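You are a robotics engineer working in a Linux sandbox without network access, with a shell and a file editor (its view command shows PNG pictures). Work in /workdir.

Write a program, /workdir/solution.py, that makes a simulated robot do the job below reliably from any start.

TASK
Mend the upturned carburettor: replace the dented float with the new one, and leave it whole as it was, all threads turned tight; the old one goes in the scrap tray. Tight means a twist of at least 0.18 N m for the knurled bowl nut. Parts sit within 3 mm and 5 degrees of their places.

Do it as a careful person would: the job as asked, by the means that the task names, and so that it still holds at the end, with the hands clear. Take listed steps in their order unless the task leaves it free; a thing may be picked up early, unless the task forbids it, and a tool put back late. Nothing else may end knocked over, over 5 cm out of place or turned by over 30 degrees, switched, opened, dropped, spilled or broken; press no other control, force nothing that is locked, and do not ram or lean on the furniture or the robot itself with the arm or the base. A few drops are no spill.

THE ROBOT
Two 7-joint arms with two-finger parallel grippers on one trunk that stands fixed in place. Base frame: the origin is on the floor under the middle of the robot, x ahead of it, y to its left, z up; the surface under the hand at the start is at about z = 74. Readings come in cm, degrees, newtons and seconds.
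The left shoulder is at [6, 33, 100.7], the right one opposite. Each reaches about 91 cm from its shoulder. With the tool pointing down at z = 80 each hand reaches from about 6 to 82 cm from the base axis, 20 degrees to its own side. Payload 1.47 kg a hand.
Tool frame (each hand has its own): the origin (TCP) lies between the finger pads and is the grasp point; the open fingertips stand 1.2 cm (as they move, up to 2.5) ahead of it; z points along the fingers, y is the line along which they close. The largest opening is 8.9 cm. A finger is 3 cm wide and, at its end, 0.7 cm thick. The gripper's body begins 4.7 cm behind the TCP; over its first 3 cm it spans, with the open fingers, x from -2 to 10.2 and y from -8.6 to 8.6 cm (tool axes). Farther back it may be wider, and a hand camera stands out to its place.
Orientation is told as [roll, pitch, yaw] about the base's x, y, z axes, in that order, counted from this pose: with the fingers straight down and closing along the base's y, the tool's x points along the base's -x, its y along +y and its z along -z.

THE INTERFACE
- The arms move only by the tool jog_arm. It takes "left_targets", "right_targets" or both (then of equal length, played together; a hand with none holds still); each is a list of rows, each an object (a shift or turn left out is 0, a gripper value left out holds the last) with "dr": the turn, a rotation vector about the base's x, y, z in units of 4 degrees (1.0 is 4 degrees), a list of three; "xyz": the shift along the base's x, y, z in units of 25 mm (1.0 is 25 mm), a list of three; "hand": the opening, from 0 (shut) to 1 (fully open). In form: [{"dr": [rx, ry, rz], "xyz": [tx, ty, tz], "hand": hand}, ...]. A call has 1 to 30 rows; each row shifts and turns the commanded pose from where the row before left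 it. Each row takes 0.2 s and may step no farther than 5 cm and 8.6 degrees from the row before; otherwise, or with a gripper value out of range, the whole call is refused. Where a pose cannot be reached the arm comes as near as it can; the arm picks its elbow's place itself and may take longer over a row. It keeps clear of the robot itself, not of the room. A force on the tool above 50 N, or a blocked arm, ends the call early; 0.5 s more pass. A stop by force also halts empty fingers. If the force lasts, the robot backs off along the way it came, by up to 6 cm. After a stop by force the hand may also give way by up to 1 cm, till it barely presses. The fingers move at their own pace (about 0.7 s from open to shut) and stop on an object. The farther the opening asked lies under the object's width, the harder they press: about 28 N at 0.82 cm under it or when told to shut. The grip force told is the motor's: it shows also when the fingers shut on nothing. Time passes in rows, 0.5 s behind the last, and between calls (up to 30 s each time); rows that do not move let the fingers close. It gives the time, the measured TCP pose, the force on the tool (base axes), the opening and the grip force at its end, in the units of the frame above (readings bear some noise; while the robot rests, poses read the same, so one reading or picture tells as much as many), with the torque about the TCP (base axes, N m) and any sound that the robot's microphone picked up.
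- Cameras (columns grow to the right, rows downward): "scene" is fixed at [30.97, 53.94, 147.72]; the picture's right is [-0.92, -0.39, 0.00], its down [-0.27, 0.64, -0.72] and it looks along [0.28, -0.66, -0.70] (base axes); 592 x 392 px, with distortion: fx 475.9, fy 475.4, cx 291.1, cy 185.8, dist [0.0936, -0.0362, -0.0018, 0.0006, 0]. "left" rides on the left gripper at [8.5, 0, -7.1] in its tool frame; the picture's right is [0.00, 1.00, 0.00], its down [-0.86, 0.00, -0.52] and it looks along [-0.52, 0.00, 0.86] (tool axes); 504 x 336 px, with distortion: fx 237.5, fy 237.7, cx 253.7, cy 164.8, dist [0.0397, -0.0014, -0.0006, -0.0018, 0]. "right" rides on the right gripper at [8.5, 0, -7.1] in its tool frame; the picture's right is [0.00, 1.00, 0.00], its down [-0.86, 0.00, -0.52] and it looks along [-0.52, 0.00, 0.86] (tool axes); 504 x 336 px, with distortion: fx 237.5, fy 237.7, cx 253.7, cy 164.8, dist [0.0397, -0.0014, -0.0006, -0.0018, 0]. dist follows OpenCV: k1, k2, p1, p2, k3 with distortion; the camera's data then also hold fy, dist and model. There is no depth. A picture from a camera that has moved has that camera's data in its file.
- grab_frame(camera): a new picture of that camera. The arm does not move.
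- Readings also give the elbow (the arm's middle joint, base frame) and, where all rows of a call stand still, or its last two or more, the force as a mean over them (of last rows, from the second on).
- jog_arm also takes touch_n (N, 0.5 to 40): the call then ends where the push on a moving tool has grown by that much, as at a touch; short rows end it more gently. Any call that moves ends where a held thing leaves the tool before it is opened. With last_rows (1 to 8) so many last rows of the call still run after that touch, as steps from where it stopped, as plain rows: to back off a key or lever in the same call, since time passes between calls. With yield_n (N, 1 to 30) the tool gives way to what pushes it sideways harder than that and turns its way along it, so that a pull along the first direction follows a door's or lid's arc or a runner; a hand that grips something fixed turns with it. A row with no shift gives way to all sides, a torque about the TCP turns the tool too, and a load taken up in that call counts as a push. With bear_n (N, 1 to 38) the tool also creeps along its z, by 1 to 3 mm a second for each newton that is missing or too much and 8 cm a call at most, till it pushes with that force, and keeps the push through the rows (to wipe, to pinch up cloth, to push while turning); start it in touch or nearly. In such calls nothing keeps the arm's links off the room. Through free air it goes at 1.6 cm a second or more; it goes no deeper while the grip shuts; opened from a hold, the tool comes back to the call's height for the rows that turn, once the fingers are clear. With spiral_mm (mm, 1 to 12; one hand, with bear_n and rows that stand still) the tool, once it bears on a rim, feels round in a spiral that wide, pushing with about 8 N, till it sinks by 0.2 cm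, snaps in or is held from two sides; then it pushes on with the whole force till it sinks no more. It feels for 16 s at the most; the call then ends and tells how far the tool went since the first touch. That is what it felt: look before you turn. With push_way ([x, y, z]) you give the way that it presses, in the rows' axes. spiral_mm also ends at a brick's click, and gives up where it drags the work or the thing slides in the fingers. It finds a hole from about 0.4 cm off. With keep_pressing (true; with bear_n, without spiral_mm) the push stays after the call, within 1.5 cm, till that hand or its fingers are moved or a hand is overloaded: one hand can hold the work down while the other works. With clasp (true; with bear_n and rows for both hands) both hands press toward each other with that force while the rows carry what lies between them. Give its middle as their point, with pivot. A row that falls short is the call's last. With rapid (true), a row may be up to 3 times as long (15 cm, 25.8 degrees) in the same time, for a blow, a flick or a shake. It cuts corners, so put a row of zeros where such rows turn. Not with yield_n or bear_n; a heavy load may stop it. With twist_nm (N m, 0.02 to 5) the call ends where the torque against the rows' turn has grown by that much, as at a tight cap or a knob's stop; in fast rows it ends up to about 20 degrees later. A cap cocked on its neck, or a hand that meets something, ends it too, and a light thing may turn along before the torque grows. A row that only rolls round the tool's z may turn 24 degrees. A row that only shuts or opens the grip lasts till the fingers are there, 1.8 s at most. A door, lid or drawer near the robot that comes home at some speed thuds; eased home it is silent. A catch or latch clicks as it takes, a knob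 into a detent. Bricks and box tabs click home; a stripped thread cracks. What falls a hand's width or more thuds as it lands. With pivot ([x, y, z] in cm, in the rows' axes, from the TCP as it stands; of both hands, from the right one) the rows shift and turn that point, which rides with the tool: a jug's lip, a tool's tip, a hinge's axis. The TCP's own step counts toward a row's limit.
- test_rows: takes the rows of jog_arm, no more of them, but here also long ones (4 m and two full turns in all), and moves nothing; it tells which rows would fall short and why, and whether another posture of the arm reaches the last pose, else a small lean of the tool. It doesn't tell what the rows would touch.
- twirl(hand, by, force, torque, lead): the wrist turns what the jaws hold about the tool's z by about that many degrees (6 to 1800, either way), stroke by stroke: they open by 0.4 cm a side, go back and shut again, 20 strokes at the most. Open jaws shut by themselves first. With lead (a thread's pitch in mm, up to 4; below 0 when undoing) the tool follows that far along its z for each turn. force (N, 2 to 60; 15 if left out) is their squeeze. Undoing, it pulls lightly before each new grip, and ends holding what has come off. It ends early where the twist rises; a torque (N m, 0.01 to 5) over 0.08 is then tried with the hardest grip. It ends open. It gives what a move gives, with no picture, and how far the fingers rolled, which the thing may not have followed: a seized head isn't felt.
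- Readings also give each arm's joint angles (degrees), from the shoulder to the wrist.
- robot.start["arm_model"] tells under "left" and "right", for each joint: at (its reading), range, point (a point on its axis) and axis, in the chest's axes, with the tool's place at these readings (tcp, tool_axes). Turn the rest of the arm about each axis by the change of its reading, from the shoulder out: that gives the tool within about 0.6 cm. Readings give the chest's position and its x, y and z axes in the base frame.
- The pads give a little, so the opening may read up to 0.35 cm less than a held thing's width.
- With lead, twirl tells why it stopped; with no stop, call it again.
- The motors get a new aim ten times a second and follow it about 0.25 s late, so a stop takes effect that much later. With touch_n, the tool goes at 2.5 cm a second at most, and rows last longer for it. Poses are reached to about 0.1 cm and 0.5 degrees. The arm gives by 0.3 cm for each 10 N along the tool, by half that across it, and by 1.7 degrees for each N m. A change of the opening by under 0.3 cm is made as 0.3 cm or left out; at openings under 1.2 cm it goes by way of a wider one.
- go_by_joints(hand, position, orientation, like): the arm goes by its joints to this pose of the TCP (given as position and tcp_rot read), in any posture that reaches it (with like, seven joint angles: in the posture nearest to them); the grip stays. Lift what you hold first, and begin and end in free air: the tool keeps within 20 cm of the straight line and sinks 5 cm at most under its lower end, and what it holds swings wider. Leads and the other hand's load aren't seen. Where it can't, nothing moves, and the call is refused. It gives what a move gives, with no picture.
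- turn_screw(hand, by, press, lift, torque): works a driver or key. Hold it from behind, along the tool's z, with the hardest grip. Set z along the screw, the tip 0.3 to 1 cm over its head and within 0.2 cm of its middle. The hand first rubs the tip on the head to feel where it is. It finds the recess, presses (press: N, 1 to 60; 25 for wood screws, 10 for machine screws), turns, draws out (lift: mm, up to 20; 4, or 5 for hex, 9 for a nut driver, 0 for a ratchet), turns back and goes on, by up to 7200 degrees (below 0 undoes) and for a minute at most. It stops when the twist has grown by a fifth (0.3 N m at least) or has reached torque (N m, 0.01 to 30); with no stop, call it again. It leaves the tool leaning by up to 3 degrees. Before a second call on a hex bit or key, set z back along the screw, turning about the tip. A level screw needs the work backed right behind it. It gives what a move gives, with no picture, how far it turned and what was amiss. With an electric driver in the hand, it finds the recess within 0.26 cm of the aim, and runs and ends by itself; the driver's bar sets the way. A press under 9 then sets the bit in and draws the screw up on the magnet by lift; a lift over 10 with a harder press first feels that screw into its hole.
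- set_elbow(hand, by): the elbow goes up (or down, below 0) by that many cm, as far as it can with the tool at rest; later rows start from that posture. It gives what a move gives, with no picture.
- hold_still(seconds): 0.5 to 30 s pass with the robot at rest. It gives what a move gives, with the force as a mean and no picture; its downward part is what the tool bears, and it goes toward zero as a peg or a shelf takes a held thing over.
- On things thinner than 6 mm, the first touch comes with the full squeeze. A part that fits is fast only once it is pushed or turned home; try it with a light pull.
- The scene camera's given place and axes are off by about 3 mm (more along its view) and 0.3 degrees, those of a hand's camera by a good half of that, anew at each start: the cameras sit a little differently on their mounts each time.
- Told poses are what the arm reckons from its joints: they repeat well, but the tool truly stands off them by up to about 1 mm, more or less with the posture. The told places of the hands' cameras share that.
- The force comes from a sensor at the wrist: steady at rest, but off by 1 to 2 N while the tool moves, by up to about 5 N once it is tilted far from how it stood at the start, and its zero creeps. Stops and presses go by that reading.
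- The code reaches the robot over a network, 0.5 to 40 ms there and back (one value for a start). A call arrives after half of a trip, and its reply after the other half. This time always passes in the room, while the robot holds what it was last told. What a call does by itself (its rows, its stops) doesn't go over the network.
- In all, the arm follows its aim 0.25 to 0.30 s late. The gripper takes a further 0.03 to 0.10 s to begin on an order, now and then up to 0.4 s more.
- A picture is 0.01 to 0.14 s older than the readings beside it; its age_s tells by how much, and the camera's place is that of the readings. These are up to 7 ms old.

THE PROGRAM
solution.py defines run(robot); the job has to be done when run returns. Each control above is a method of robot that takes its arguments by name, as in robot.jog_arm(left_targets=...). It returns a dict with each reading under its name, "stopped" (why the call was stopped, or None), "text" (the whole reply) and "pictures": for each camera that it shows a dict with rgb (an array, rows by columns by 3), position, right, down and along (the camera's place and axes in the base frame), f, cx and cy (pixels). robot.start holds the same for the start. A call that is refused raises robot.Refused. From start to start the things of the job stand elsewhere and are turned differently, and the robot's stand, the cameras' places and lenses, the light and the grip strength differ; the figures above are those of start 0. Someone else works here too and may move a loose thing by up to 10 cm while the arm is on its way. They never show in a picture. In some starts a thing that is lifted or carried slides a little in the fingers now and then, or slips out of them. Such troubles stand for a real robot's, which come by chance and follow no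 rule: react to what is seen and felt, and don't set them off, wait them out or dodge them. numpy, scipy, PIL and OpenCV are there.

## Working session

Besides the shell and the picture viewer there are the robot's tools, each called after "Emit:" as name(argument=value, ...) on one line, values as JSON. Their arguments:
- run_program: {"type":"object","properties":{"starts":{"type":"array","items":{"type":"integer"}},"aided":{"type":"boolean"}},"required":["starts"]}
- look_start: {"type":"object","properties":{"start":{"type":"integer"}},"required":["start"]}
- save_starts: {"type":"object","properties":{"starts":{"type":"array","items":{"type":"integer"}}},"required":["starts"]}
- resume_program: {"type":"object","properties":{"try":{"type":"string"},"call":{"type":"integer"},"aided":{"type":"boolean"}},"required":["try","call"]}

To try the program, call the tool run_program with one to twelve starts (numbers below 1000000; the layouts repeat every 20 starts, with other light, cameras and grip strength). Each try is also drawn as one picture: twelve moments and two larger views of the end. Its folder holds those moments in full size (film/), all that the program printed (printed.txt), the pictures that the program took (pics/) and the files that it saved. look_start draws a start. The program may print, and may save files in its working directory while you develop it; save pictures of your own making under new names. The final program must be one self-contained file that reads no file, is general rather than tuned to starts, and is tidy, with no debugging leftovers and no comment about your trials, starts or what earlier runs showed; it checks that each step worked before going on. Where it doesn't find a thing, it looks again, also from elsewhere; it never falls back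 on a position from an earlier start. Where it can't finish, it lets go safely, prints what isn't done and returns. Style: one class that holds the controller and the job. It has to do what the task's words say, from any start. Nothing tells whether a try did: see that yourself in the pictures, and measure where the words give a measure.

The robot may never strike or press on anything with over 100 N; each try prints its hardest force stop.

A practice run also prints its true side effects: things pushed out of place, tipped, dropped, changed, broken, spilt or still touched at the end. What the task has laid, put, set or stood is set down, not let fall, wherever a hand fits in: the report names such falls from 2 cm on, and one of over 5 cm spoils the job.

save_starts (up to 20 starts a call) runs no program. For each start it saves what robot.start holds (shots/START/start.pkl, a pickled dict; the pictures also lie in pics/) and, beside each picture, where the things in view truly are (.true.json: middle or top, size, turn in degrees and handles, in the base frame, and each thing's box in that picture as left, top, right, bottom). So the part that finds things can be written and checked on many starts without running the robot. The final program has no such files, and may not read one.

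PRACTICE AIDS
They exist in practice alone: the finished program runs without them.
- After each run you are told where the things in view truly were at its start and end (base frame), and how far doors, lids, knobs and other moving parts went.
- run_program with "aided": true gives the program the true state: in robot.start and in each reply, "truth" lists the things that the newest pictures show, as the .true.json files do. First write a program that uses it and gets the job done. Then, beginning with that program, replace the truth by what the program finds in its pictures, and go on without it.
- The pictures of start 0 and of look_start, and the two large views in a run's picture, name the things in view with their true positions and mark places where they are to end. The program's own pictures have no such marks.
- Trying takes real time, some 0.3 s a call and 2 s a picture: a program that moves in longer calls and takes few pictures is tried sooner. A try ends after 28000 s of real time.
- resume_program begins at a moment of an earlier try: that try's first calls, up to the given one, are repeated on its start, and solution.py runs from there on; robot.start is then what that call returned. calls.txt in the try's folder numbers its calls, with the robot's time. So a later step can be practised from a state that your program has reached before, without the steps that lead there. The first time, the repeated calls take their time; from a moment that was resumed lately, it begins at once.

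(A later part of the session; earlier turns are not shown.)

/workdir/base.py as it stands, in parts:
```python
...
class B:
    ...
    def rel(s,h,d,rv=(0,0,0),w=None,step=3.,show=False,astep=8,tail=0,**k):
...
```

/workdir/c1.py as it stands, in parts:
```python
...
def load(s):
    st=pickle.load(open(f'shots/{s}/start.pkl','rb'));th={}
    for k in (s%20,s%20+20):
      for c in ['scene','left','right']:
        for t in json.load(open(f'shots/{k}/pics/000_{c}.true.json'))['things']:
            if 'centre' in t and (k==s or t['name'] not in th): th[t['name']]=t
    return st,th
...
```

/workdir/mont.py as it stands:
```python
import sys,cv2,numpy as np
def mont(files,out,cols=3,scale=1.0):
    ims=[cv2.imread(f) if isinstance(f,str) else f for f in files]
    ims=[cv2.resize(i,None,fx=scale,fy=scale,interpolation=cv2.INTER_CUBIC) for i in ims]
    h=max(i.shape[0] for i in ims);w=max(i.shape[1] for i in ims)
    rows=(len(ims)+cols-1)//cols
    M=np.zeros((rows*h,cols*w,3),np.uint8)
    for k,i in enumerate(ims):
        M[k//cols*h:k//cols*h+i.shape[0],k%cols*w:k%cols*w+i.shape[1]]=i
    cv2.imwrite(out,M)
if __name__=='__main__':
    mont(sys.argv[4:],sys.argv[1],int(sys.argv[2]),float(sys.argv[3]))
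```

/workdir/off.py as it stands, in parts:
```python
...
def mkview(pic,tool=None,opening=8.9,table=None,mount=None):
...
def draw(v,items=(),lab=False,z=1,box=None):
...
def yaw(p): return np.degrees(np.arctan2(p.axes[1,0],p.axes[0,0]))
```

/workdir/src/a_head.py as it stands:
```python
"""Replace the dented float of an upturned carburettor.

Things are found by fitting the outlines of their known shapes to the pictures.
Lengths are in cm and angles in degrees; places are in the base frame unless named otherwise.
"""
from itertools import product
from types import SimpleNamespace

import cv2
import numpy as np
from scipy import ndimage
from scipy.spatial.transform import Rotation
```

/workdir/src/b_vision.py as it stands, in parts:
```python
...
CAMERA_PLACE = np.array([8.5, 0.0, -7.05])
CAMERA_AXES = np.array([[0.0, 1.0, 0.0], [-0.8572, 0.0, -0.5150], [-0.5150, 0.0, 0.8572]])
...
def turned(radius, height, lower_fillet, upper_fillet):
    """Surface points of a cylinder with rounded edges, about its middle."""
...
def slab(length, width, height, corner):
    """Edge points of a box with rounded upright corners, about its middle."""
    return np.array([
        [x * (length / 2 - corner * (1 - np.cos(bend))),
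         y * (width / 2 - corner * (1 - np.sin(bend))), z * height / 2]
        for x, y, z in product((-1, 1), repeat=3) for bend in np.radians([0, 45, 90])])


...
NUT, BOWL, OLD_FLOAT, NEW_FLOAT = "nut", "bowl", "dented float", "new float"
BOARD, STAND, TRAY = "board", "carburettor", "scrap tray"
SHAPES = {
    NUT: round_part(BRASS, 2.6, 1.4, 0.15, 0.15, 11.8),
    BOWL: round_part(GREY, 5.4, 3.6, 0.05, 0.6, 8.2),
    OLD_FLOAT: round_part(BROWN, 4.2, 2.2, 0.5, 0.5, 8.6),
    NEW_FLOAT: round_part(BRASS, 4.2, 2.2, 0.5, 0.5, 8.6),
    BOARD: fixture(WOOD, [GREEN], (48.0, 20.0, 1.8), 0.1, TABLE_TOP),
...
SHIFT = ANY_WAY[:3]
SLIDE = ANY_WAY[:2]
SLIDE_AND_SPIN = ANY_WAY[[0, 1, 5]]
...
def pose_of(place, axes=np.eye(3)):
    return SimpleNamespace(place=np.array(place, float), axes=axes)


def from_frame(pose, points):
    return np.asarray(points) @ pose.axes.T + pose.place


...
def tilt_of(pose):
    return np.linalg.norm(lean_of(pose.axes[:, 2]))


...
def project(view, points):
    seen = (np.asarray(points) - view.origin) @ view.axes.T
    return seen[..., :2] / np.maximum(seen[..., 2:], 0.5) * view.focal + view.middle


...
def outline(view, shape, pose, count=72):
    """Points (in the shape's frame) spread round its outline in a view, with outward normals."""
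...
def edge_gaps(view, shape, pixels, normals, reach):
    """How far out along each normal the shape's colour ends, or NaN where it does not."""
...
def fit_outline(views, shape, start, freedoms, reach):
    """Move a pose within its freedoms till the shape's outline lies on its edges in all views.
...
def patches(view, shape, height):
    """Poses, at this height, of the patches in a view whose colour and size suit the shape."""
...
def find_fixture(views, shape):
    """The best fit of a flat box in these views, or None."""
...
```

View /workdir/v/a.png

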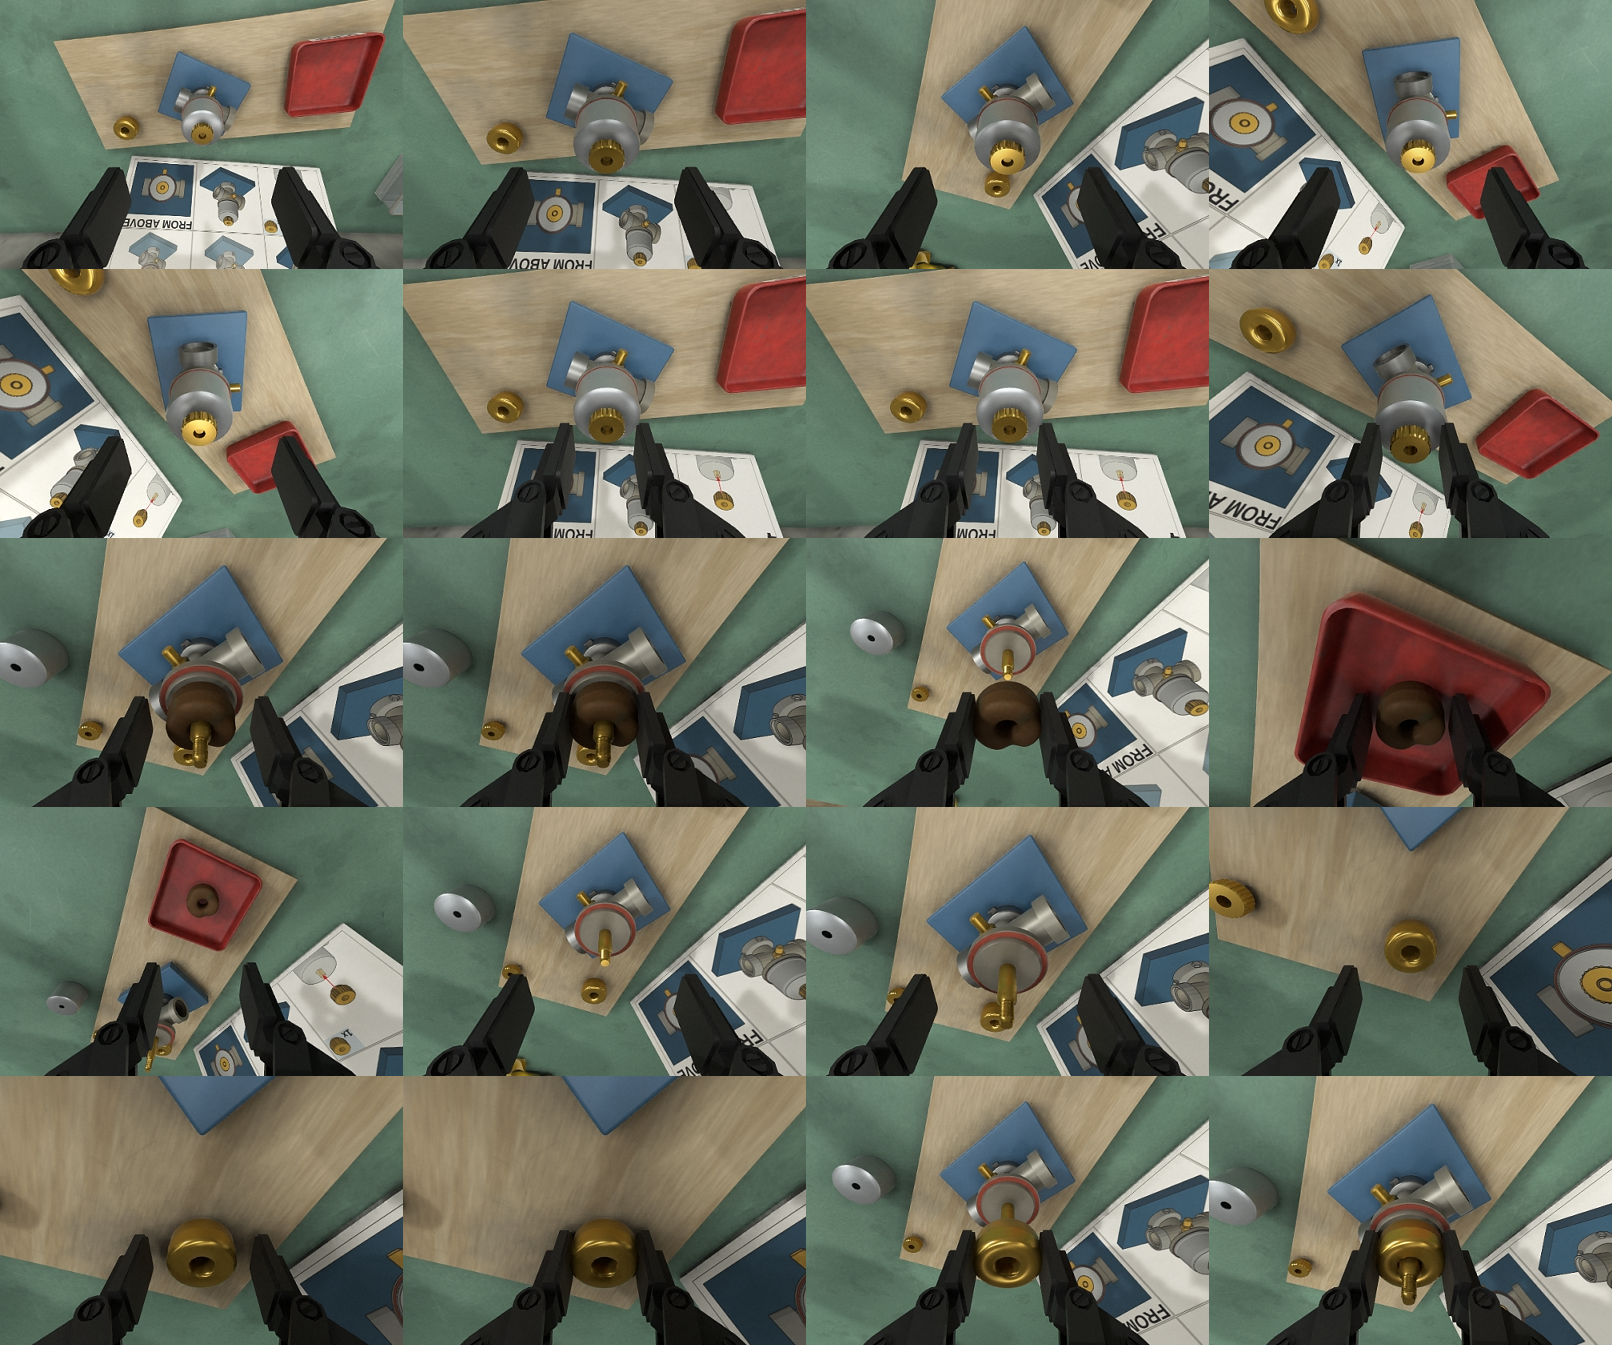

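```bash
cd /workdir && cat >> off.py <<'EOF'
import glob
def oldview(n,opening=8.9,_c={}):
    if not _c:
        st,th=load(0);v=mkview(st['pictures']['right'],st['right_position']);_c.update(t=v.table,m=v.mount,th=th)
        _c['off']=np.array(st['right_position'])-(np.array(st['pictures']['right']['position'])-v.tool.axes@CAMERA_PLACE)
    f=sorted(glob.glob(f'runs/00[2-6]_start0/pics/{n:03d}_right.png'))[0];p=json.load(open(f[:-3]+'json'));p['rgb']=cv2.imread(f)[...,::-1]
    R=np.array([p['right'],p['down'],p['along']]).T@CAMERA_AXES
    return mkview(p,np.array(p['position'])-R@CAMERA_PLACE+_c['off'],opening,_c['t'],_c['m'])
EOF
cat > t2.py <<'EOF'
from off import *
ims=[]
def T(n,w,name,p0,fr=SHIFT,reach=1.):
    v=oldview(n,w);sh=SHAPES[name]
    if p0 is None or np.isscalar(p0): p0=v.tool.place-[0,0,p0]
    p=fit_outline([v],sh,pose_of(p0),fr,reach)
    print(n,name,'tcp',v.tool.place,'fit',p.place,p.place-p0,round(tilt_of(p),1),round(p.match,2),round(p.support,2))
    ims.extend([draw(v,[(sh,p)],False,2,80),draw(v,[(sh,p)],True,2,80)])
for n,w in((3,8.9),(6,8.9),(8,8.9),(11,8.9),(13,8.9),(20,4),(35,4)): T(n,w,NUT,[57,-5.1,88.3])
T(128,6.5,OLD_FLOAT,[57,-5.1,85.5]);T(132,4.1,OLD_FLOAT,1.6);T(139,5.2,OLD_FLOAT,[53.8,14.4,77.3])
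for n,w in((6,8.9),(148,6.5),(150,6.5)): T(n,w,NEW_FLOAT,[63,-19.1,76.9])
T(156,4.1,NEW_FLOAT,1.6);T(6,8.9,BOWL,[57,-5.1,85.8])
mont(ims,'v/a.png',6,.9)
EOF
python t2.py
```

```text
3 nut tcp [ 54.05  -5.07 100.37] fit [57.63 -5.09 87.21] [ 0.63  0.01 -1.09] 0.0 0.85 0.85
6 nut tcp [57.01 -5.21 92.26] fit [57.64 -5.08 87.44] [ 0.64  0.02 -0.86] 0.0 0.72 0.72
8 nut tcp [57.   -5.08 92.27] fit [57.36 -5.81 87.44] [ 0.36 -0.71 -0.86] 0.0 0.59 0.59
11 nut tcp [57.11 -5.25 92.42] fit [57.13 -4.14 87.27] [ 0.13  0.96 -1.03] 0.0 0.8 0.8
13 nut tcp [56.82 -5.24 92.2 ] fit [57.43 -4.48 87.45] [ 0.43  0.62 -0.85] 0.0 0.78 0.78
20 nut tcp [57.07 -5.16 92.26] fit [57.71 -5.04 87.44] [ 0.71  0.06 -0.86] 0.0 0.7 0.7
35 nut tcp [56.91 -5.05 90.71] fit [57.66 -4.48 87.72] [ 0.66  0.62 -0.58] 0.0 0.73 0.73
128 dented float tcp [57.08 -5.19 87.02] fit [56.87 -4.91 85.65] [-0.13  0.19  0.15] 0.0 0.56 0.54
132 dented float tcp [57.08 -5.23 94.62] fit [56.88 -4.92 93.25] [-0.19  0.31  0.23] 0.0 0.62 0.34
139 dented float tcp [53.76 14.37 94.04] fit [53.57 14.67 77.6 ] [-0.23  0.27  0.3 ] 0.0 0.88 0.88
6 new float tcp [57.01 -5.21 92.26] fit [ 62.4  -18.69  77.38] [-0.6   0.41  0.48] 0.0 0.81 0.81
148 new float tcp [ 63.   -19.15  82.85] fit [ 62.82 -18.91  77.06] [-0.18  0.19  0.16] 0.0 0.81 0.81
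150 new float tcp [ 62.96 -19.11  78.57] fit [ 62.83 -18.88  77.  ] [-0.17  0.22  0.1 ] 0.0 0.93 0.81
156 new float tcp [56.99 -5.09 91.65] fit [56.82 -4.84 90.14] [-0.17  0.26  0.1 ] 0.0 0.84 0.49
6 bowl tcp [57.01 -5.21 92.26] fit [56.9  -5.06 85.74] [-0.1   0.04 -0.06] 0.0 0.7 0.7
```

View /workdir/v/a.png

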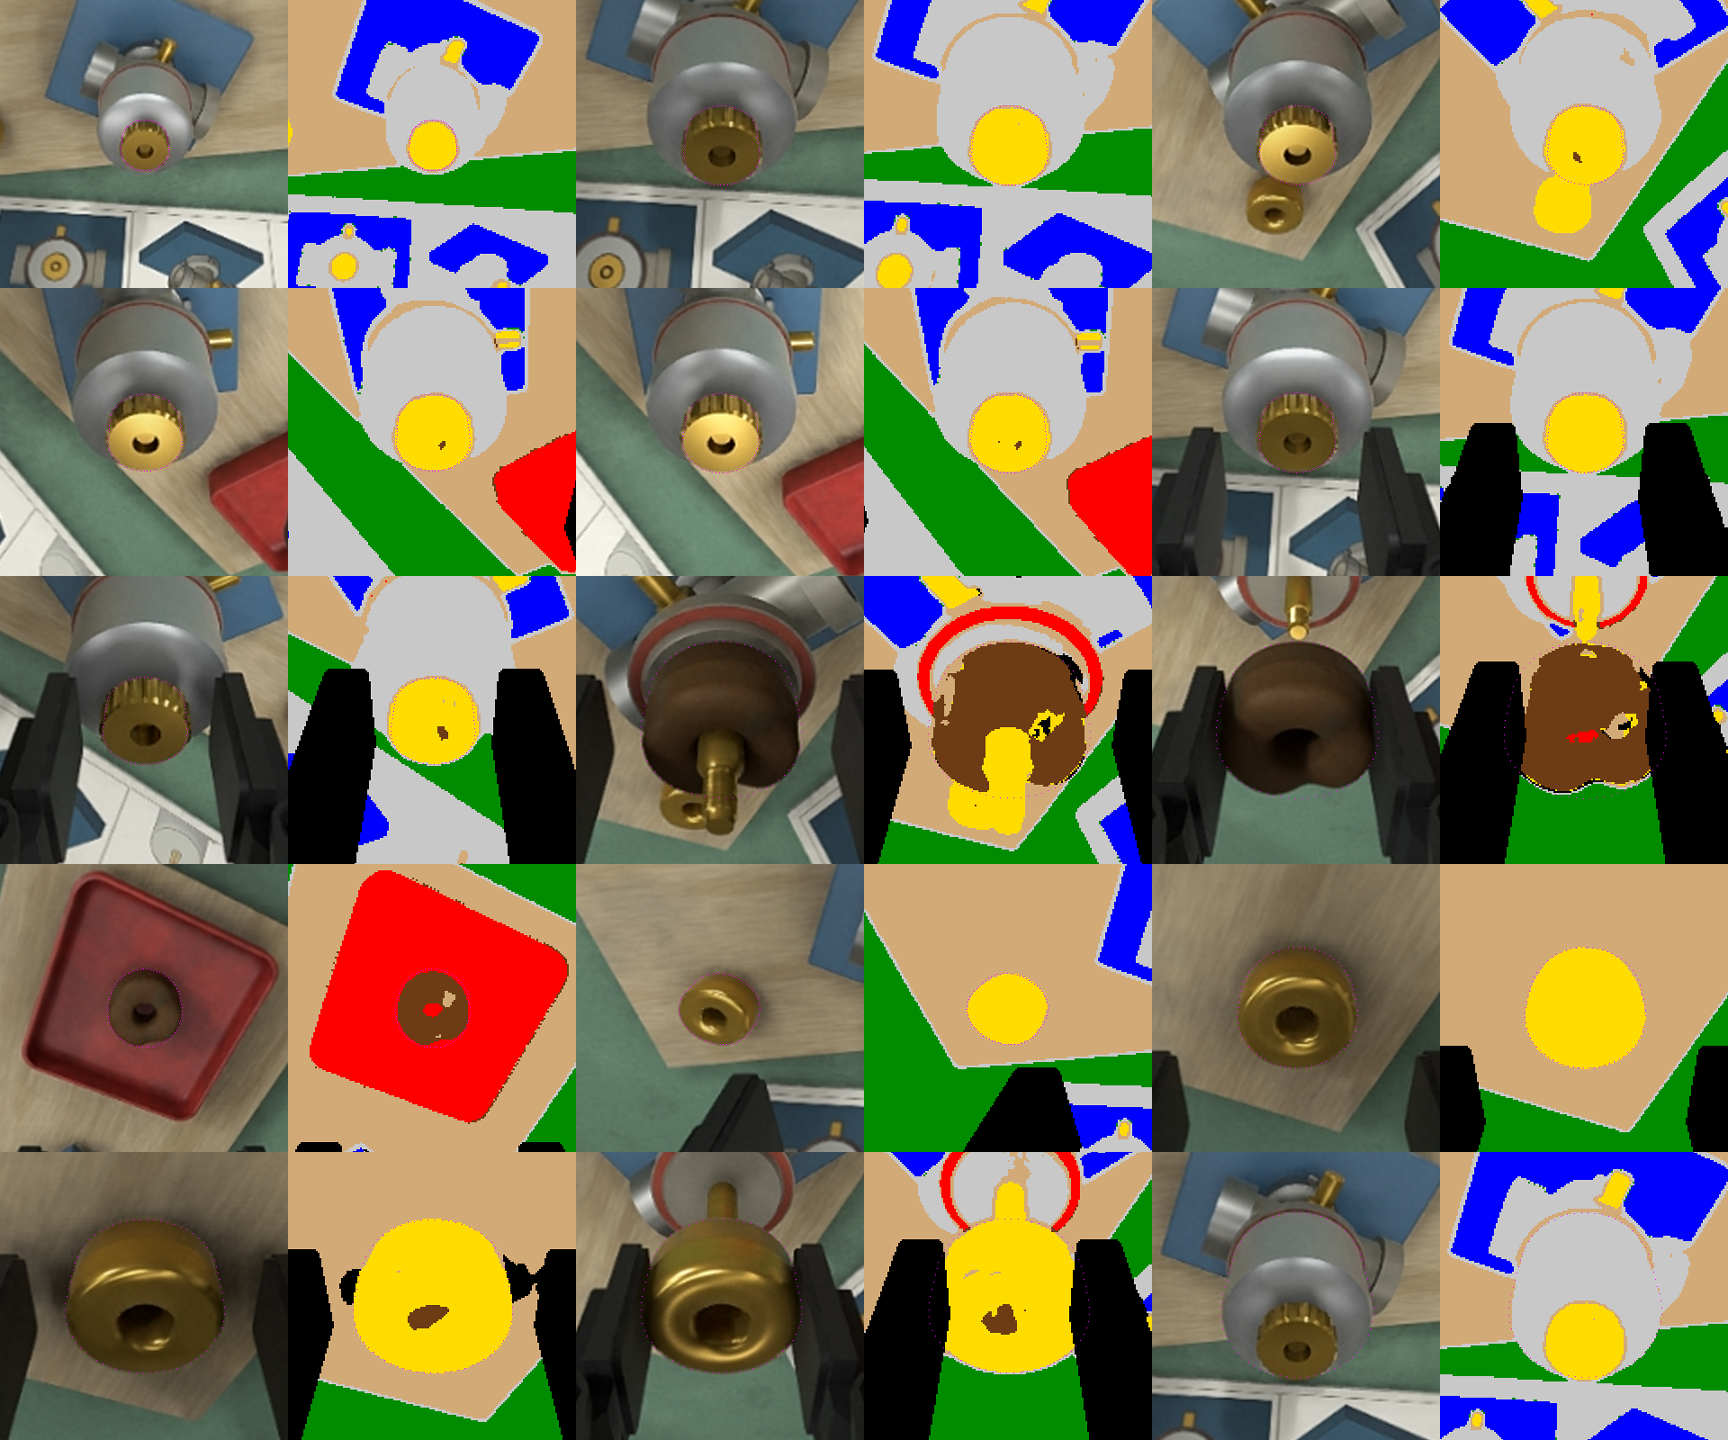

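```bash
cd /workdir && cat > t3.py <<'EOF'
from off import *
import copy
from scipy.optimize import least_squares
def edges(v,sh,p,reach=6):
    pts,n=outline(v,sh,p,200);px=project(v,from_frame(p,pts));g=edge_gaps(v,sh,px,n,reach);ok=np.isfinite(g);return (px+n*g[:,None])[ok]
def fitshape(name,views,p0,mk,x0,spin=False):
    sh=SHAPES[name];p=fit_outline(views,sh,p0,SLIDE_AND_SPIN if spin else SLIDE,1.);E=[edges(v,sh,p,8) for v in views]
    def res(x):
        cl=from_frame(pose_of(p.place+[x[0],x[1],0],p.axes),mk(*x[2:]));r=[]
        for v,e in zip(views,E):
            h=cv2.convexHull(project(v,cl).astype(np.float32));r+=[cv2.pointPolygonTest(h,(float(a),float(b)),True) for a,b in e]
        return np.array(r)
    o=least_squares(res,np.r_[0.1,0.1,x0],loss='soft_l1',f_scale=.5,diff_step=None,jac=lambda x:np.column_stack([(res(x+.01*e)-res(x-.01*e))/.02 for e in np.eye(len(x))]))
    print(name,p.place[:2]+o.x[:2],o.x[2:].round(3).tolist(),np.median(abs(o.fun)).round(2))
V=[oldview(n,w) for n,w in((3,8.9),(6,8.9),(8,8.9),(11,8.9),(13,8.9),(20,4),(35,4))]
fitshape(NUT,V,pose_of([57,-5.1,88.3]),lambda d,h,a,b,z:turned(d/2,h,a,b)+[0,0,z],[2.5,1.4,.15,.15,0])
fitshape(NUT,V,pose_of([57,-5.1,88.3]),lambda d,a,b:turned(d/2,1.4,a,b),[2.5,.15,.15])
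fitshape(NUT,V,pose_of([57,-5.1,88.3]),lambda d,a:turned(d/2,1.4,a,a),[2.5,.15])
F=[oldview(n,w) for n,w in((3,8.9),(6,8.9),(20,4),(35,4),(141,8.9),(148,6.5),(150,6.5))]
fitshape(NEW_FLOAT,F,pose_of([63,-19.1,76.9]),lambda d,a,b:turned(d/2,2.2,a,b),[4.2,.4,.4])
fitshape(NEW_FLOAT,F,pose_of([63,-19.1,76.9]),lambda d,a:turned(d/2,2.2,a,a),[4.2,.4])
S=V+[oldview(n,w) for n,w in((128,6.5),(141,8.9),(143,8.9))]
p=find_fixture(S,SHAPES[STAND]);print(p.place,yaw(p),p.match)
fitshape(STAND,S,p,lambda l,w,h,c:slab(l,w,h,c)+[0,0,h/2-.75],[12.5,10.5,1.5,.2],True)
S=[oldview(n,w) for n,w in((3,8.9),(6,8.9),(35,4),(137,4.1),(139,5.2))]
p=find_fixture(S,SHAPES[TRAY]);print(p.place,yaw(p),p.match)
def tr(l,l2,h,c):
    a=slab(l,l,h,c);b=slab(l2,l2,h,c);return np.vstack([a[a[:,2]>0],b[b[:,2]<0]])+[0,0,h/2-1.3]
fitshape(TRAY,S,p,tr,[11.5,11.5,2.6,1.2],True)
B=[oldview(n,w) for n,w in((132,4.1),(139,5.2),(141,8.9),(156,4.1))]
p=patches(B[2],SHAPES[BOWL],75.8);print([q.place for q in p])
for v in B: print([ (q.place,round(fit_outline([v],SHAPES[BOWL],q,SLIDE,2).match,2)) for q in patches(v,SHAPES[BOWL],75.8)])
p=max([fit_outline(B,SHAPES[BOWL],q,SLIDE,2) for q in p],key=lambda q:q.match)
fitshape(BOWL,B,p,lambda d,a,b:turned(d/2,3.6,a,b),[5.4,.1,.6])
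EOF
python t3.py; cat runs/003_start0/printed.txt | grep -a ' T ' | tail -5;  python mont.py v/a.png 4 0.8 runs/003_start0/pics/0{56,59,63,66,68,75,78,80}_right.png runs/005_start0/pics/*_right.png runs/004_start0/pics/083_right.png
```

```text
nut [56.93 -5.07] [2.547, 1.764, 0.555, 0.828, 0.278] 1.06
nut [56.93 -5.07] [2.516, 0.635, 0.137] 1.02
nut [57.03 -5.06] [2.504, 0.321] 1.0
new float [ 62.9  -19.11] [4.147, 0.002, 0.539] 0.38
new float [ 62.82 -18.99] [4.095, 0.272] 0.49
[56.97 -5.13 76.55] 66.9320136637533 0.5054397642341081
carburettor [56.9  -5.09] [12.405, 10.366, 1.778, -0.0] 0.44
[53.7  14.39 77.1 ] 97.50108763650219 0.385203192480903
scrap tray [53.65 14.43] [11.273, 11.105, 2.511, 0.845] 0.83
[array([ 78.37, -18.84,  75.8 ]), array([59.16, -8.98, 75.8 ]), array([63.75, -3.53, 75.8 ]), array([ 41.9 , -15.71,  75.8 ]), array([58.82, -4.06, 75.8 ])]
[(array([ 79.47, -13.2 ,  75.8 ]), np.float64(0.23)), (array([58.8 , -8.42, 75.8 ]), np.float64(0.32)), (array([63.58, -3.63, 75.8 ]), np.float64(0.19)), (array([ 41.85, -15.72,  75.8 ]), np.float64(0.64)), (array([58.68, -3.66, 75.8 ]), np.float64(0.29))]
[(array([ 62.25, -17.41,  75.8 ]), np.float64(0.33)), (array([60.89, -7.98, 75.8 ]), np.float64(0.22)), (array([ 41.89, -15.21,  75.8 ]), np.float64(0.8)), (array([59.35,  0.13, 75.8 ]), np.float64(0.28))]
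[(array([ 78.37, -18.84,  75.8 ]), np.float64(0.28)), (array([59.16, -8.98, 75.8 ]), np.float64(0.43)), (array([63.75, -3.53, 75.8 ]), np.float64(0.2)), (array([ 41.9 , -15.71,  75.8 ]), np.float64(0.57)), (array([58.82, -4.06, 75.8 ]), np.float64(0.23))]
[(array([ 79.46, -13.71,  75.8 ]), np.float64(0.3)), (array([59.09, -8.88, 75.8 ]), np.float64(0.35)), (array([63.71, -3.59, 75.8 ]), np.float64(0.32)), (array([ 41.95, -15.76,  75.8 ]), np.float64(0.58)), (array([58.88, -4.2 , 75.8 ]), np.float64(0.22))]
bowl [ 41.82 -14.96] [4.982, -0.153, 0.021] 0.41
   T dented float [57.1, -5.2, 85.5] [4.2, 4.2, 2.2] -113.0 0 [84.4, 86.6]
   T upturned carburettor [57.1, -5.1, 82.2] [12.5, 10.5, 12.8] -113.0 0 [75.8, 88.6]
   T new float [63.0, -19.1, 76.9] [4.2, 4.2, 2.2] -48.0 0 [75.8, 78.0]
   T float bowl [42.0, -15.1, 75.8] [5.4, 5.4, 3.6] -109.0 0 [74.0, 77.6]
   T dented float [57.1, -5.2, 85.5] [4.2, 4.2, 2.2] -113.0 0 [84.4, 86.6]
```

View /workdir/v/a.png

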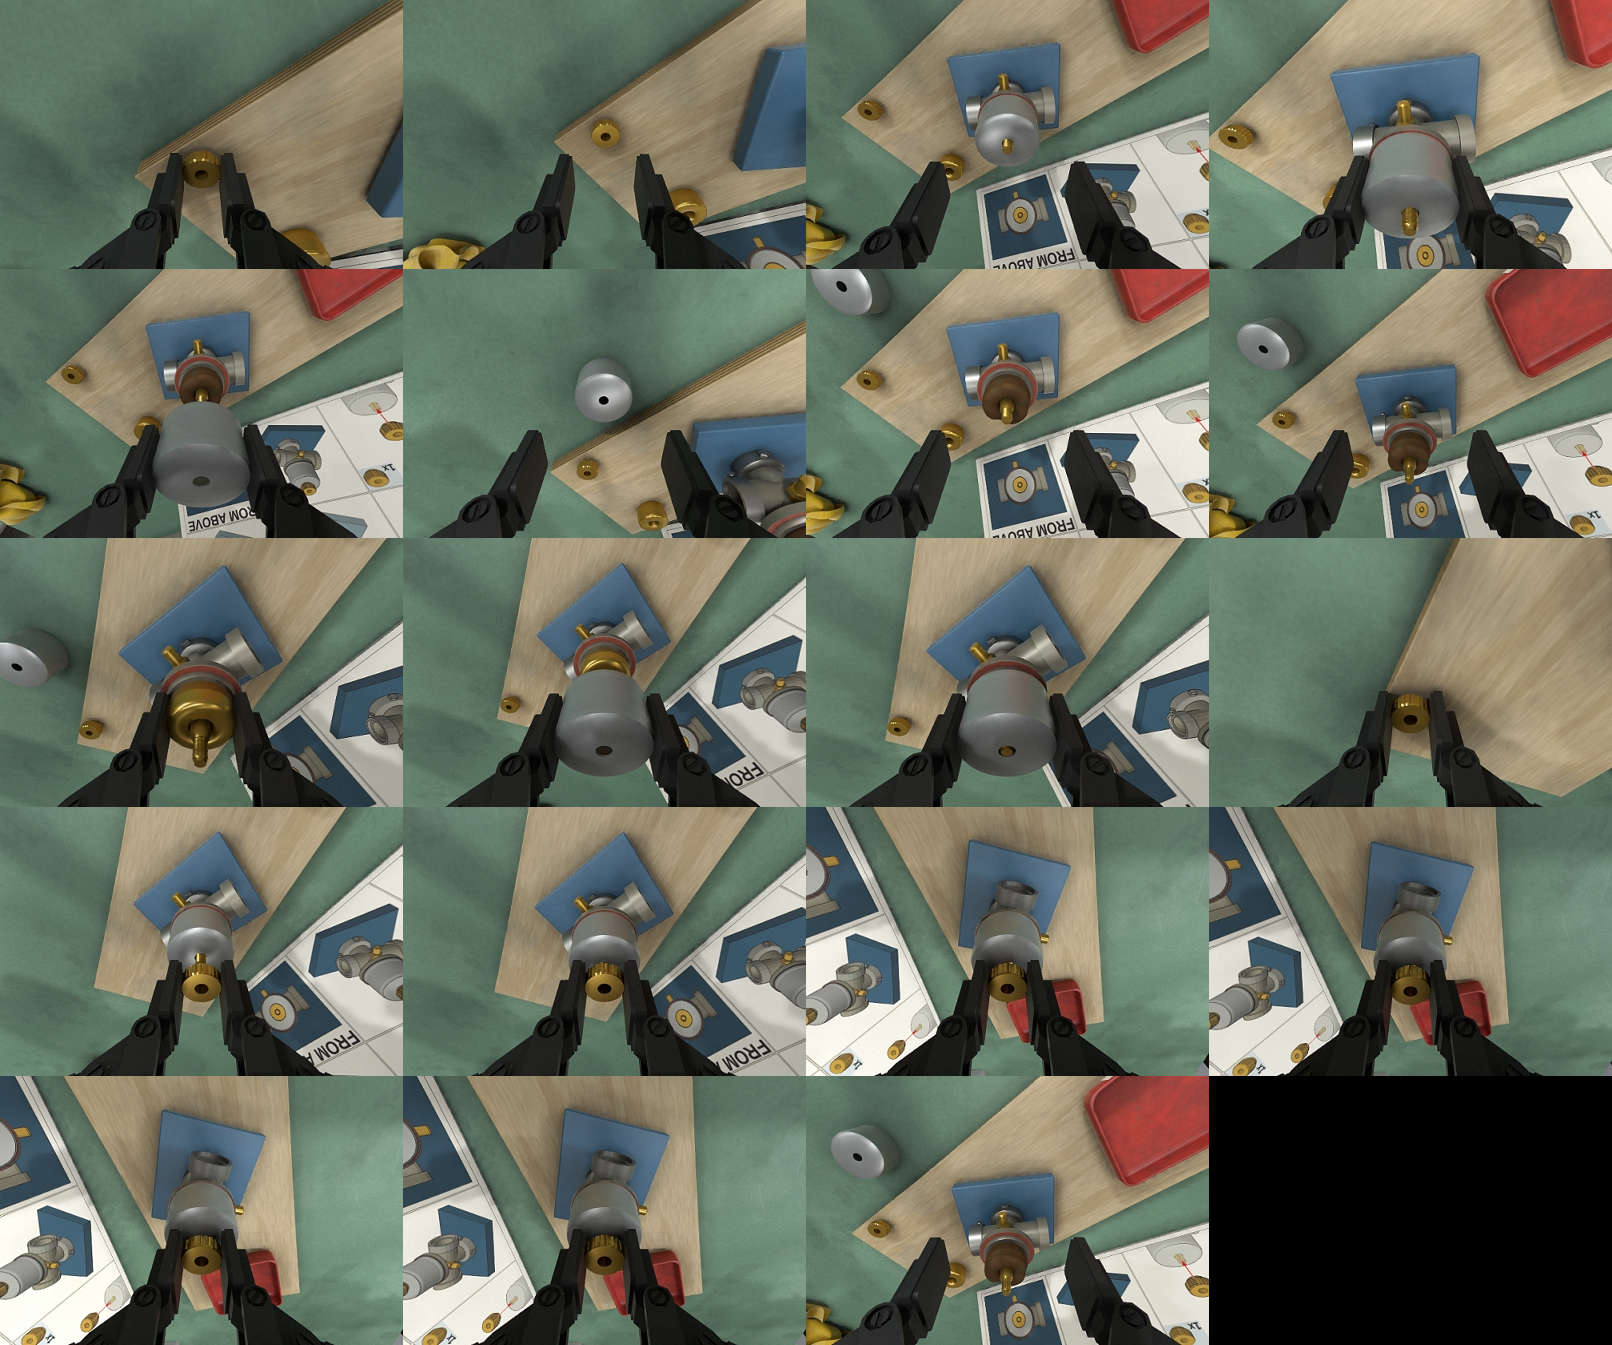

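```bash
cd /workdir && cat > e2.py <<'EOF'
import time
def run(robot):
    b=B(robot)
    def T(*rows):
        t=time.time()
        try:
            o=robot.test_rows(right_targets=[{'xyz':(np.array(d)/2.5).tolist(),'dr':(np.array(r)/4).tolist()} for d,r in rows]);print(rows,{k:v for k,v in o.items() if k not in('truth',)},round(time.time()-t,1))
        except robot.Refused as e: print('REF',e)
    T(([20,0,-14],[0,0,-90]),([0,0,-16],[0,0,0]))
    T(([50,0,-14],[0,0,-90]),([0,0,-16],[0,0,0]))
    T(([20,0,-14],[0,0,-90]),([0,0,0],[45,0,0]),([0,0,-16],[0,0,0]))
    T(([28,0,-14],[0,0,-20]),([0,0,0],[0,45,0]),([0,0,-16],[0,0,0]))
    T(([20,0,-14],[0,0,-270]),([0,0,0],[0,0,-270]))
    T(([20,0,-14],[0,0,120]))
    o=b.rel('right',[50,0,0]);print({k:v for k,v in o.items() if k not in('truth',)})
    o=b.rel('right',[-10,0,0],tail=2);print(o['text'])
EOF
cat base.py e2.py > solution.py; python - <<'EOF'
from c1 import *
for s in range(20):
    th=load(s)[1];o=[s]
    for k in('upturned carburettor','new float','scrap tray'):
        c=th[k]['centre'];o+=[c[:2],[round(float(np.hypot(c[0]-6,c[1]-g*33))) for g in(1,-1)]]
    print(*o,th['new float']['tilt'])
EOF
```

```text
0 [57.0, -5.1] [64, 58] [63.0, -19.1] [77, 59] [53.8, 14.4] [51, 67] 0
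1 [60.9, -11.8] [71, 59] [64.5, 0.5] [67, 67] [59.4, 10.8] [58, 69] 0
2 [57.5, 2.3] [60, 62] [62.9, -14.0] [74, 60] [59.7, 16.8] [56, 73] 0
3 [60.6, -3.6] [66, 62] [72.1, -23.3] [87, 67] [57.8, 14.6] [55, 70] 0
4 [52.9, -6.5] [61, 54] [51.1, -29.6] [77, 45] [53.1, 12.8] [51, 66] 38
5 [53.1, 0.8] [57, 58] [55.5, -19.0] [72, 51] [54.6, 23.2] [50, 74] 45
6 [49.9, -2.7] [57, 53] [52.6, -23.4] [73, 48] [54.4, 16.6] [51, 69] 0
7 [57.5, 0.0] [61, 61] [59.2, -15.2] [72, 56] [55.9, 20.2] [52, 73] 0
8 [62.5, 1.0] [65, 66] [70.7, -25.0] [87, 65] [61.6, 17.3] [58, 75] 90
9 [62.2, 4.9] [63, 68] [66.0, -21.4] [81, 61] [62.9, 19.3] [59, 77] 0
10 [58.0, -3.2] [63, 60] [62.5, -25.8] [82, 57] [57.6, 16.8] [54, 72] 48
11 [52.7, -7.3] [62, 53] [66.0, -24.1] [83, 61] [57.6, 8.5] [57, 66] 45
12 [54.3, -12.6] [66, 52] [60.2, -25.4] [80, 55] [54.3, 9.6] [54, 64] 0
13 [55.1, -4.6] [62, 57] [61.6, -15.6] [74, 58] [50.5, 15.4] [48, 66] 0
14 [66.9, 3.2] [68, 71] [66.8, -20.1] [81, 62] [64.6, 22.1] [60, 80] 40
15 [55.6, 14.8] [53, 69] [64.8, -13.0] [75, 62] [54.8, 29.1] [49, 79] 42
16 [55.6, -7.5] [64, 56] [59.4, -25.2] [79, 54] [53.7, 9.8] [53, 64] 0
17 [61.6, 1.7] [64, 66] [66.4, -19.7] [80, 62] [60.6, 22.5] [56, 78] 39
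18 [57.3, 2.3] [60, 62] [62.8, -23.2] [80, 58] [54.5, 18.7] [51, 71] 43
19 [58.6, -9.3] [67, 58] [62.4, -33.8] [87, 56] [57.1, 6.9] [57, 65] 0
```

Emit:
run_program(starts=[0], aided=true)

```text
start 0: the program ran to its end; ended at 5 s after 8 calls; force stops 0; side effects: none; picture: runs/010_start0/film.png
truly, at the start (base frame, cm): upturned carburettor middle [57.0, -5.1, 82.2], turned -113.0 degrees; new float middle [63.0, -19.1, 76.9], turned -48.0 degrees; float bowl middle [57.0, -5.1, 85.8], turned -113.0 degrees; knurled bowl nut middle [57.0, -5.1, 88.3], turned -113.0 degrees; scrap tray top [53.8, 14.4, 76.2], turned -84.0 degrees; scrap tray middle [53.8, 14.4, 77.1], turned -84.0 degrees; carburettor board middle [56.2, -2.3, 74.9], turned -84.0 degrees
truly, at the end (base frame, cm): upturned carburettor middle [57.0, -5.1, 82.2], turned -113.0 degrees; new float middle [63.0, -19.1, 76.9], turned -48.0 degrees; float bowl middle [57.0, -5.1, 85.8], turned -113.0 degrees; knurled bowl nut middle [57.0, -5.1, 88.3], turned -113.0 degrees; scrap tray top [53.8, 14.4, 76.2], turned -84.0 degrees; scrap tray middle [53.8, 14.4, 77.1], turned -84.0 degrees; carburettor board middle [56.2, -2.3, 74.9], turned -84.0 degrees; carburettor leaflet middle [82.7, -0.4, 87.3], turned -95.0 degrees
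t angles: [50.6, -16.6, -12.5, 105.9, -3.5, 90.3, -141.4]\nleft_elbow: [4.68, 36.4, 130.19]\nright_position: [69.18, -24.97, 108.59]\nright_tcp_rot: [0.1, -0.2, 0.1]\nright_wrist_force: [0.0, -0.3, 0.1]\nright_moment: [0.03, 0.0, 0.0]\nright_width: 8.89\nright_finger_force: 0.1\nright_joint angles: [175.7, -53.0, -125.8, 24.4, -43.9, 110.6, -163.4]\nright_elbow: [31.5, -30.71, 115.89]\nright hand out of reach, approached as far as the arm can: row 11 (row 11: joint 1 at its end (1 is at the shoulder); short by 2.1 cm and 0.0 degrees)\nright joints allow a turn about the tool's z of: [330.0, -10.0]\nchest position: [0.01, 0.01, 100.71]\nchest axes: [[1.0, 0.0001, 0.0], [-0.0001, 1.0, 0.0], [0.0, 0.0, 1.0]]", 'time': 3.1, 'left_position': [37.63, 10.7, 113.51], 'left_tcp_rot': [0.0, 0.0, 0.1], 'left_wrist_force': [0.0, -0.1, 0.2], 'left_moment': [0.01, 0.01, -0.01], 'left_width': 8.89, 'left_finger_force': 0.0, 'left_joint angles': [50.6, -16.6, -12.5, 105.9, -3.5, 90.3, -141.4], 'left_elbow': [4.68, 36.4, 130.19], 'right_position': [69.18, -24.97, 108.59], 'right_tcp_rot': [0.1, -0.2, 0.1], 'right_wrist_force': [0.0, -0.3, 0.1], 'right_moment': [0.03, 0.0, 0.0], 'right_width': 8.89, 'right_finger_force': 0.1, 'right_joint angles': [175.7, -53.0, -125.8, 24.4, -43.9, 110.6, -163.4], 'right_elbow': [31.5, -30.71, 115.89], 'right hand out of reach, approached as far as the arm can': 'row 11 (row 11: joint 1 at its end (1 is at the shoulder); short by 2.1 cm and 0.0 degrees)', "right joints allow a turn about the tool's z of": [330.0, -10.0], 'chest position': [0.01, 0.01, 100.71], 'chest axes': [[1.0, 0.0001, 0.0], [-0.0001, 1.0, 0.0], [0.0, 0.0, 1.0]], 'pictures': {}}
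time: 4.9
left_position: [37.66, 10.74, 113.5]
left_tcp_rot: [0.0, 0.0, 0.1]
left_wrist_force: [0.3, 0.2, 0.2]
left_mean force: [0.21, 0.09, 0.17]
left_moment: [-0.02, 0.04, 0.0]
left_width: 8.89
left_finger_force: 0.0
left_joint angles: [50.5, -16.6, -12.5, 105.9, -3.5, 90.3, -141.4]
left_elbow: [4.68, 36.4, 130.19]
right_position: [59.16, -24.87, 108.58]
right_tcp_rot: [0.0, -0.1, 0.2]
right_wrist_force: [0.1, 0.0, 0.0]
right_mean force: [-0.36, 0.14, 0.15]
right_moment: [0.0, 0.02, 0.0]
right_width: 8.89
right_finger_force: 0.0
right_joint angles: [131.8, -41.0, -90.1, 79.4, -41.5, 97.8, -145.5]
right_elbow: [22.7, -43.92, 122.8]
right joints allow a turn about the tool's z of: [340.0, -40.0]
chest position: [0.01, 0.01, 100.71]
chest axes: [[1.0, 0.0, 0.0], [0.0, 1.0, 0.0], [0.0, 0.0, 1.0]]
```

```bash
cd /workdir && head -6 runs/010_start0/printed.txt | cut -c1-1500; sed -n 7p runs/010_start0/printed.txt | cut -c1-300; cat runs/010_start0/calls.txt | cut -c1-200
```

```text
(([20, 0, -14], [0, 0, -90]), ([0, 0, -16], [0, 0, 0])) {'stopped': None, 'text': 'every row is in reach', 'every row is in reach': '', 'pictures': {}} 0.3
(([50, 0, -14], [0, 0, -90]), ([0, 0, -16], [0, 0, 0])) {'stopped': None, 'text': 'right hand would fall short: row 1, 2 (row 1: the arm is stretched; short by 15.5 cm and 27.0 degrees; no clear posture reaches the last pose from here)', 'right hand would fall short': 'row 1, 2 (row 1: the arm is stretched; short by 15.5 cm and 27.0 degrees; no clear posture reaches the last pose from here)', 'pictures': {}} 0.6
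(([20, 0, -14], [0, 0, -90]), ([0, 0, 0], [45, 0, 0]), ([0, 0, -16], [0, 0, 0])) {'stopped': None, 'text': 'every row is in reach', 'every row is in reach': '', 'pictures': {}} 0.2
(([28, 0, -14], [0, 0, -20]), ([0, 0, 0], [0, 45, 0]), ([0, 0, -16], [0, 0, 0])) {'stopped': None, 'text': 'right hand would fall short: row 2, 3 (row 2: joint 1 at its end (1 is at the shoulder); short by 0.2 cm and 26.0 degrees; no clear posture reaches the last pose from here)', 'right hand would fall short': 'row 2, 3 (row 2: joint 1 at its end (1 is at the shoulder); short by 0.2 cm and 26.0 degrees; no clear posture reaches the last pose from here)', 'pictures': {}} 0.7
(([20, 0, -14], [0, 0, -270]), ([0, 0, 0], [0, 0, -270])) {'stopped': None, 'text': 'right hand would fall short: row 2 (row 2: joint 7 at its end (1 is at the shoulder); short by 0.0 cm and 148.0 degrees; another posture of the arm reaches the last pose)', 'right hand would fall short': 'row 2 (row 2: joint 7 at its end (1 is at the shoulder); short by 0.0 cm and 148.0 degrees; another posture of the arm reaches the last pose)', 'pictures': {}} 1.8
(([20, 0, -14], [0, 0, 120]),) {'stopped': None, 'text': 'right hand would fall short: row 1 (row 1: joint 7 at its end (1 is at the shoulder); short by 11.5 cm and 56.0 degrees; another posture of the arm reaches the last pose)', 'right hand would fall short': 'row 1 (row 1: joint 7 at its end (1 is at the shoulder); short by 11.5 cm and 56.0 degrees; another posture of the arm reaches the last pose)', 'pictures': {}} 0.6
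{'stopped': None, 'text': "time: 3.1\nleft_position: [37.63, 10.7, 113.51]\nleft_tcp_rot: [0.0, 0.0, 0.1]\nleft_wrist_force: [0.0, -0.1, 0.2]\nleft_moment: [0.01, 0.01, -0.01]\nleft_width: 8.89\nleft_finger_force: 0.0\nleft_joint angles: [50.6, -16.6, -12.5, 105.9, -3.5, 90.3, -141.4]\nleft_elbow: [
1 0.1 s test_rows
2 0.1 s test_rows
3 0.1 s test_rows
4 0.1 s test_rows
5 0.1 s test_rows
6 0.1 s test_rows
7 3.1 s jog_arm
8 4.9 s jog_arm
```

```bash
cd /workdir && cat > t2.py <<'EOF'
from off import *
ims=[]
def T(n,w,name,p0,fr=SHIFT,reach=1.,z=3,box=64):
    v=oldview(n,w);sh=SHAPES[name]
    if p0 is None or np.isscalar(p0): p0=v.tool.place-[0,0,p0]
    p=fit_outline([v],sh,pose_of(p0),fr,reach)
    print(n,name,'tcp',v.tool.place,'fit',p.place,p.place-p0,round(tilt_of(p),1),round(p.match,2),round(p.support,2))
    ims.extend([draw(v,[(sh,pose_of(p0))],False,z,box),draw(v,[(sh,pose_of(p0))],True,z,box)])
for n,w in((75,7.5),(141,8.9),(139,5.2),(156,4.1),(80,8.9),(143,8.9)): T(n,w,BOWL,[42,-15.1,75.8])
T(68,5.3,BOWL,1.,z=2,box=96);T(63,7.5,BOWL,[57.05,-5.1,85.8],z=2,box=96)
mont(ims,'v/a.png',4,1)
EOF
python t2.py
```

```text
75 bowl tcp [ 42.03 -14.98  85.03] fit [ 41.99 -15.13  75.69] [-0.01 -0.03 -0.11] 0.0 0.75 0.75
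141 bowl tcp [57.04 -5.2  92.46] fit [ 41.52 -15.51  75.37] [-0.48 -0.41 -0.43] 0.0 0.66 0.66
139 bowl tcp [53.76 14.37 94.04] fit [ 41.8  -14.58  76.04] [-0.2   0.52  0.24] 0.0 0.82 0.82
156 bowl tcp [56.99 -5.09 91.65] fit [ 41.51 -15.48  75.37] [-0.49 -0.38 -0.43] 0.0 0.66 0.66
80 bowl tcp [52.1  -2.18 91.89] fit [ 41.68 -15.6   75.3 ] [-0.32 -0.5  -0.5 ] 0.0 0.73 0.73
143 bowl tcp [57.06 -5.11 87.57] fit [ 41.74 -15.12  75.79] [-0.26 -0.02 -0.01] 0.0 0.59 0.49
68 bowl tcp [57.02 -5.07 94.82] fit [56.89 -5.   93.86] [-0.13  0.07  0.04] 0.0 0.87 0.51
63 bowl tcp [57.21 -5.17 92.79] fit [56.94 -5.09 85.76] [-0.11  0.01 -0.04] 0.0 0.8 0.8
```

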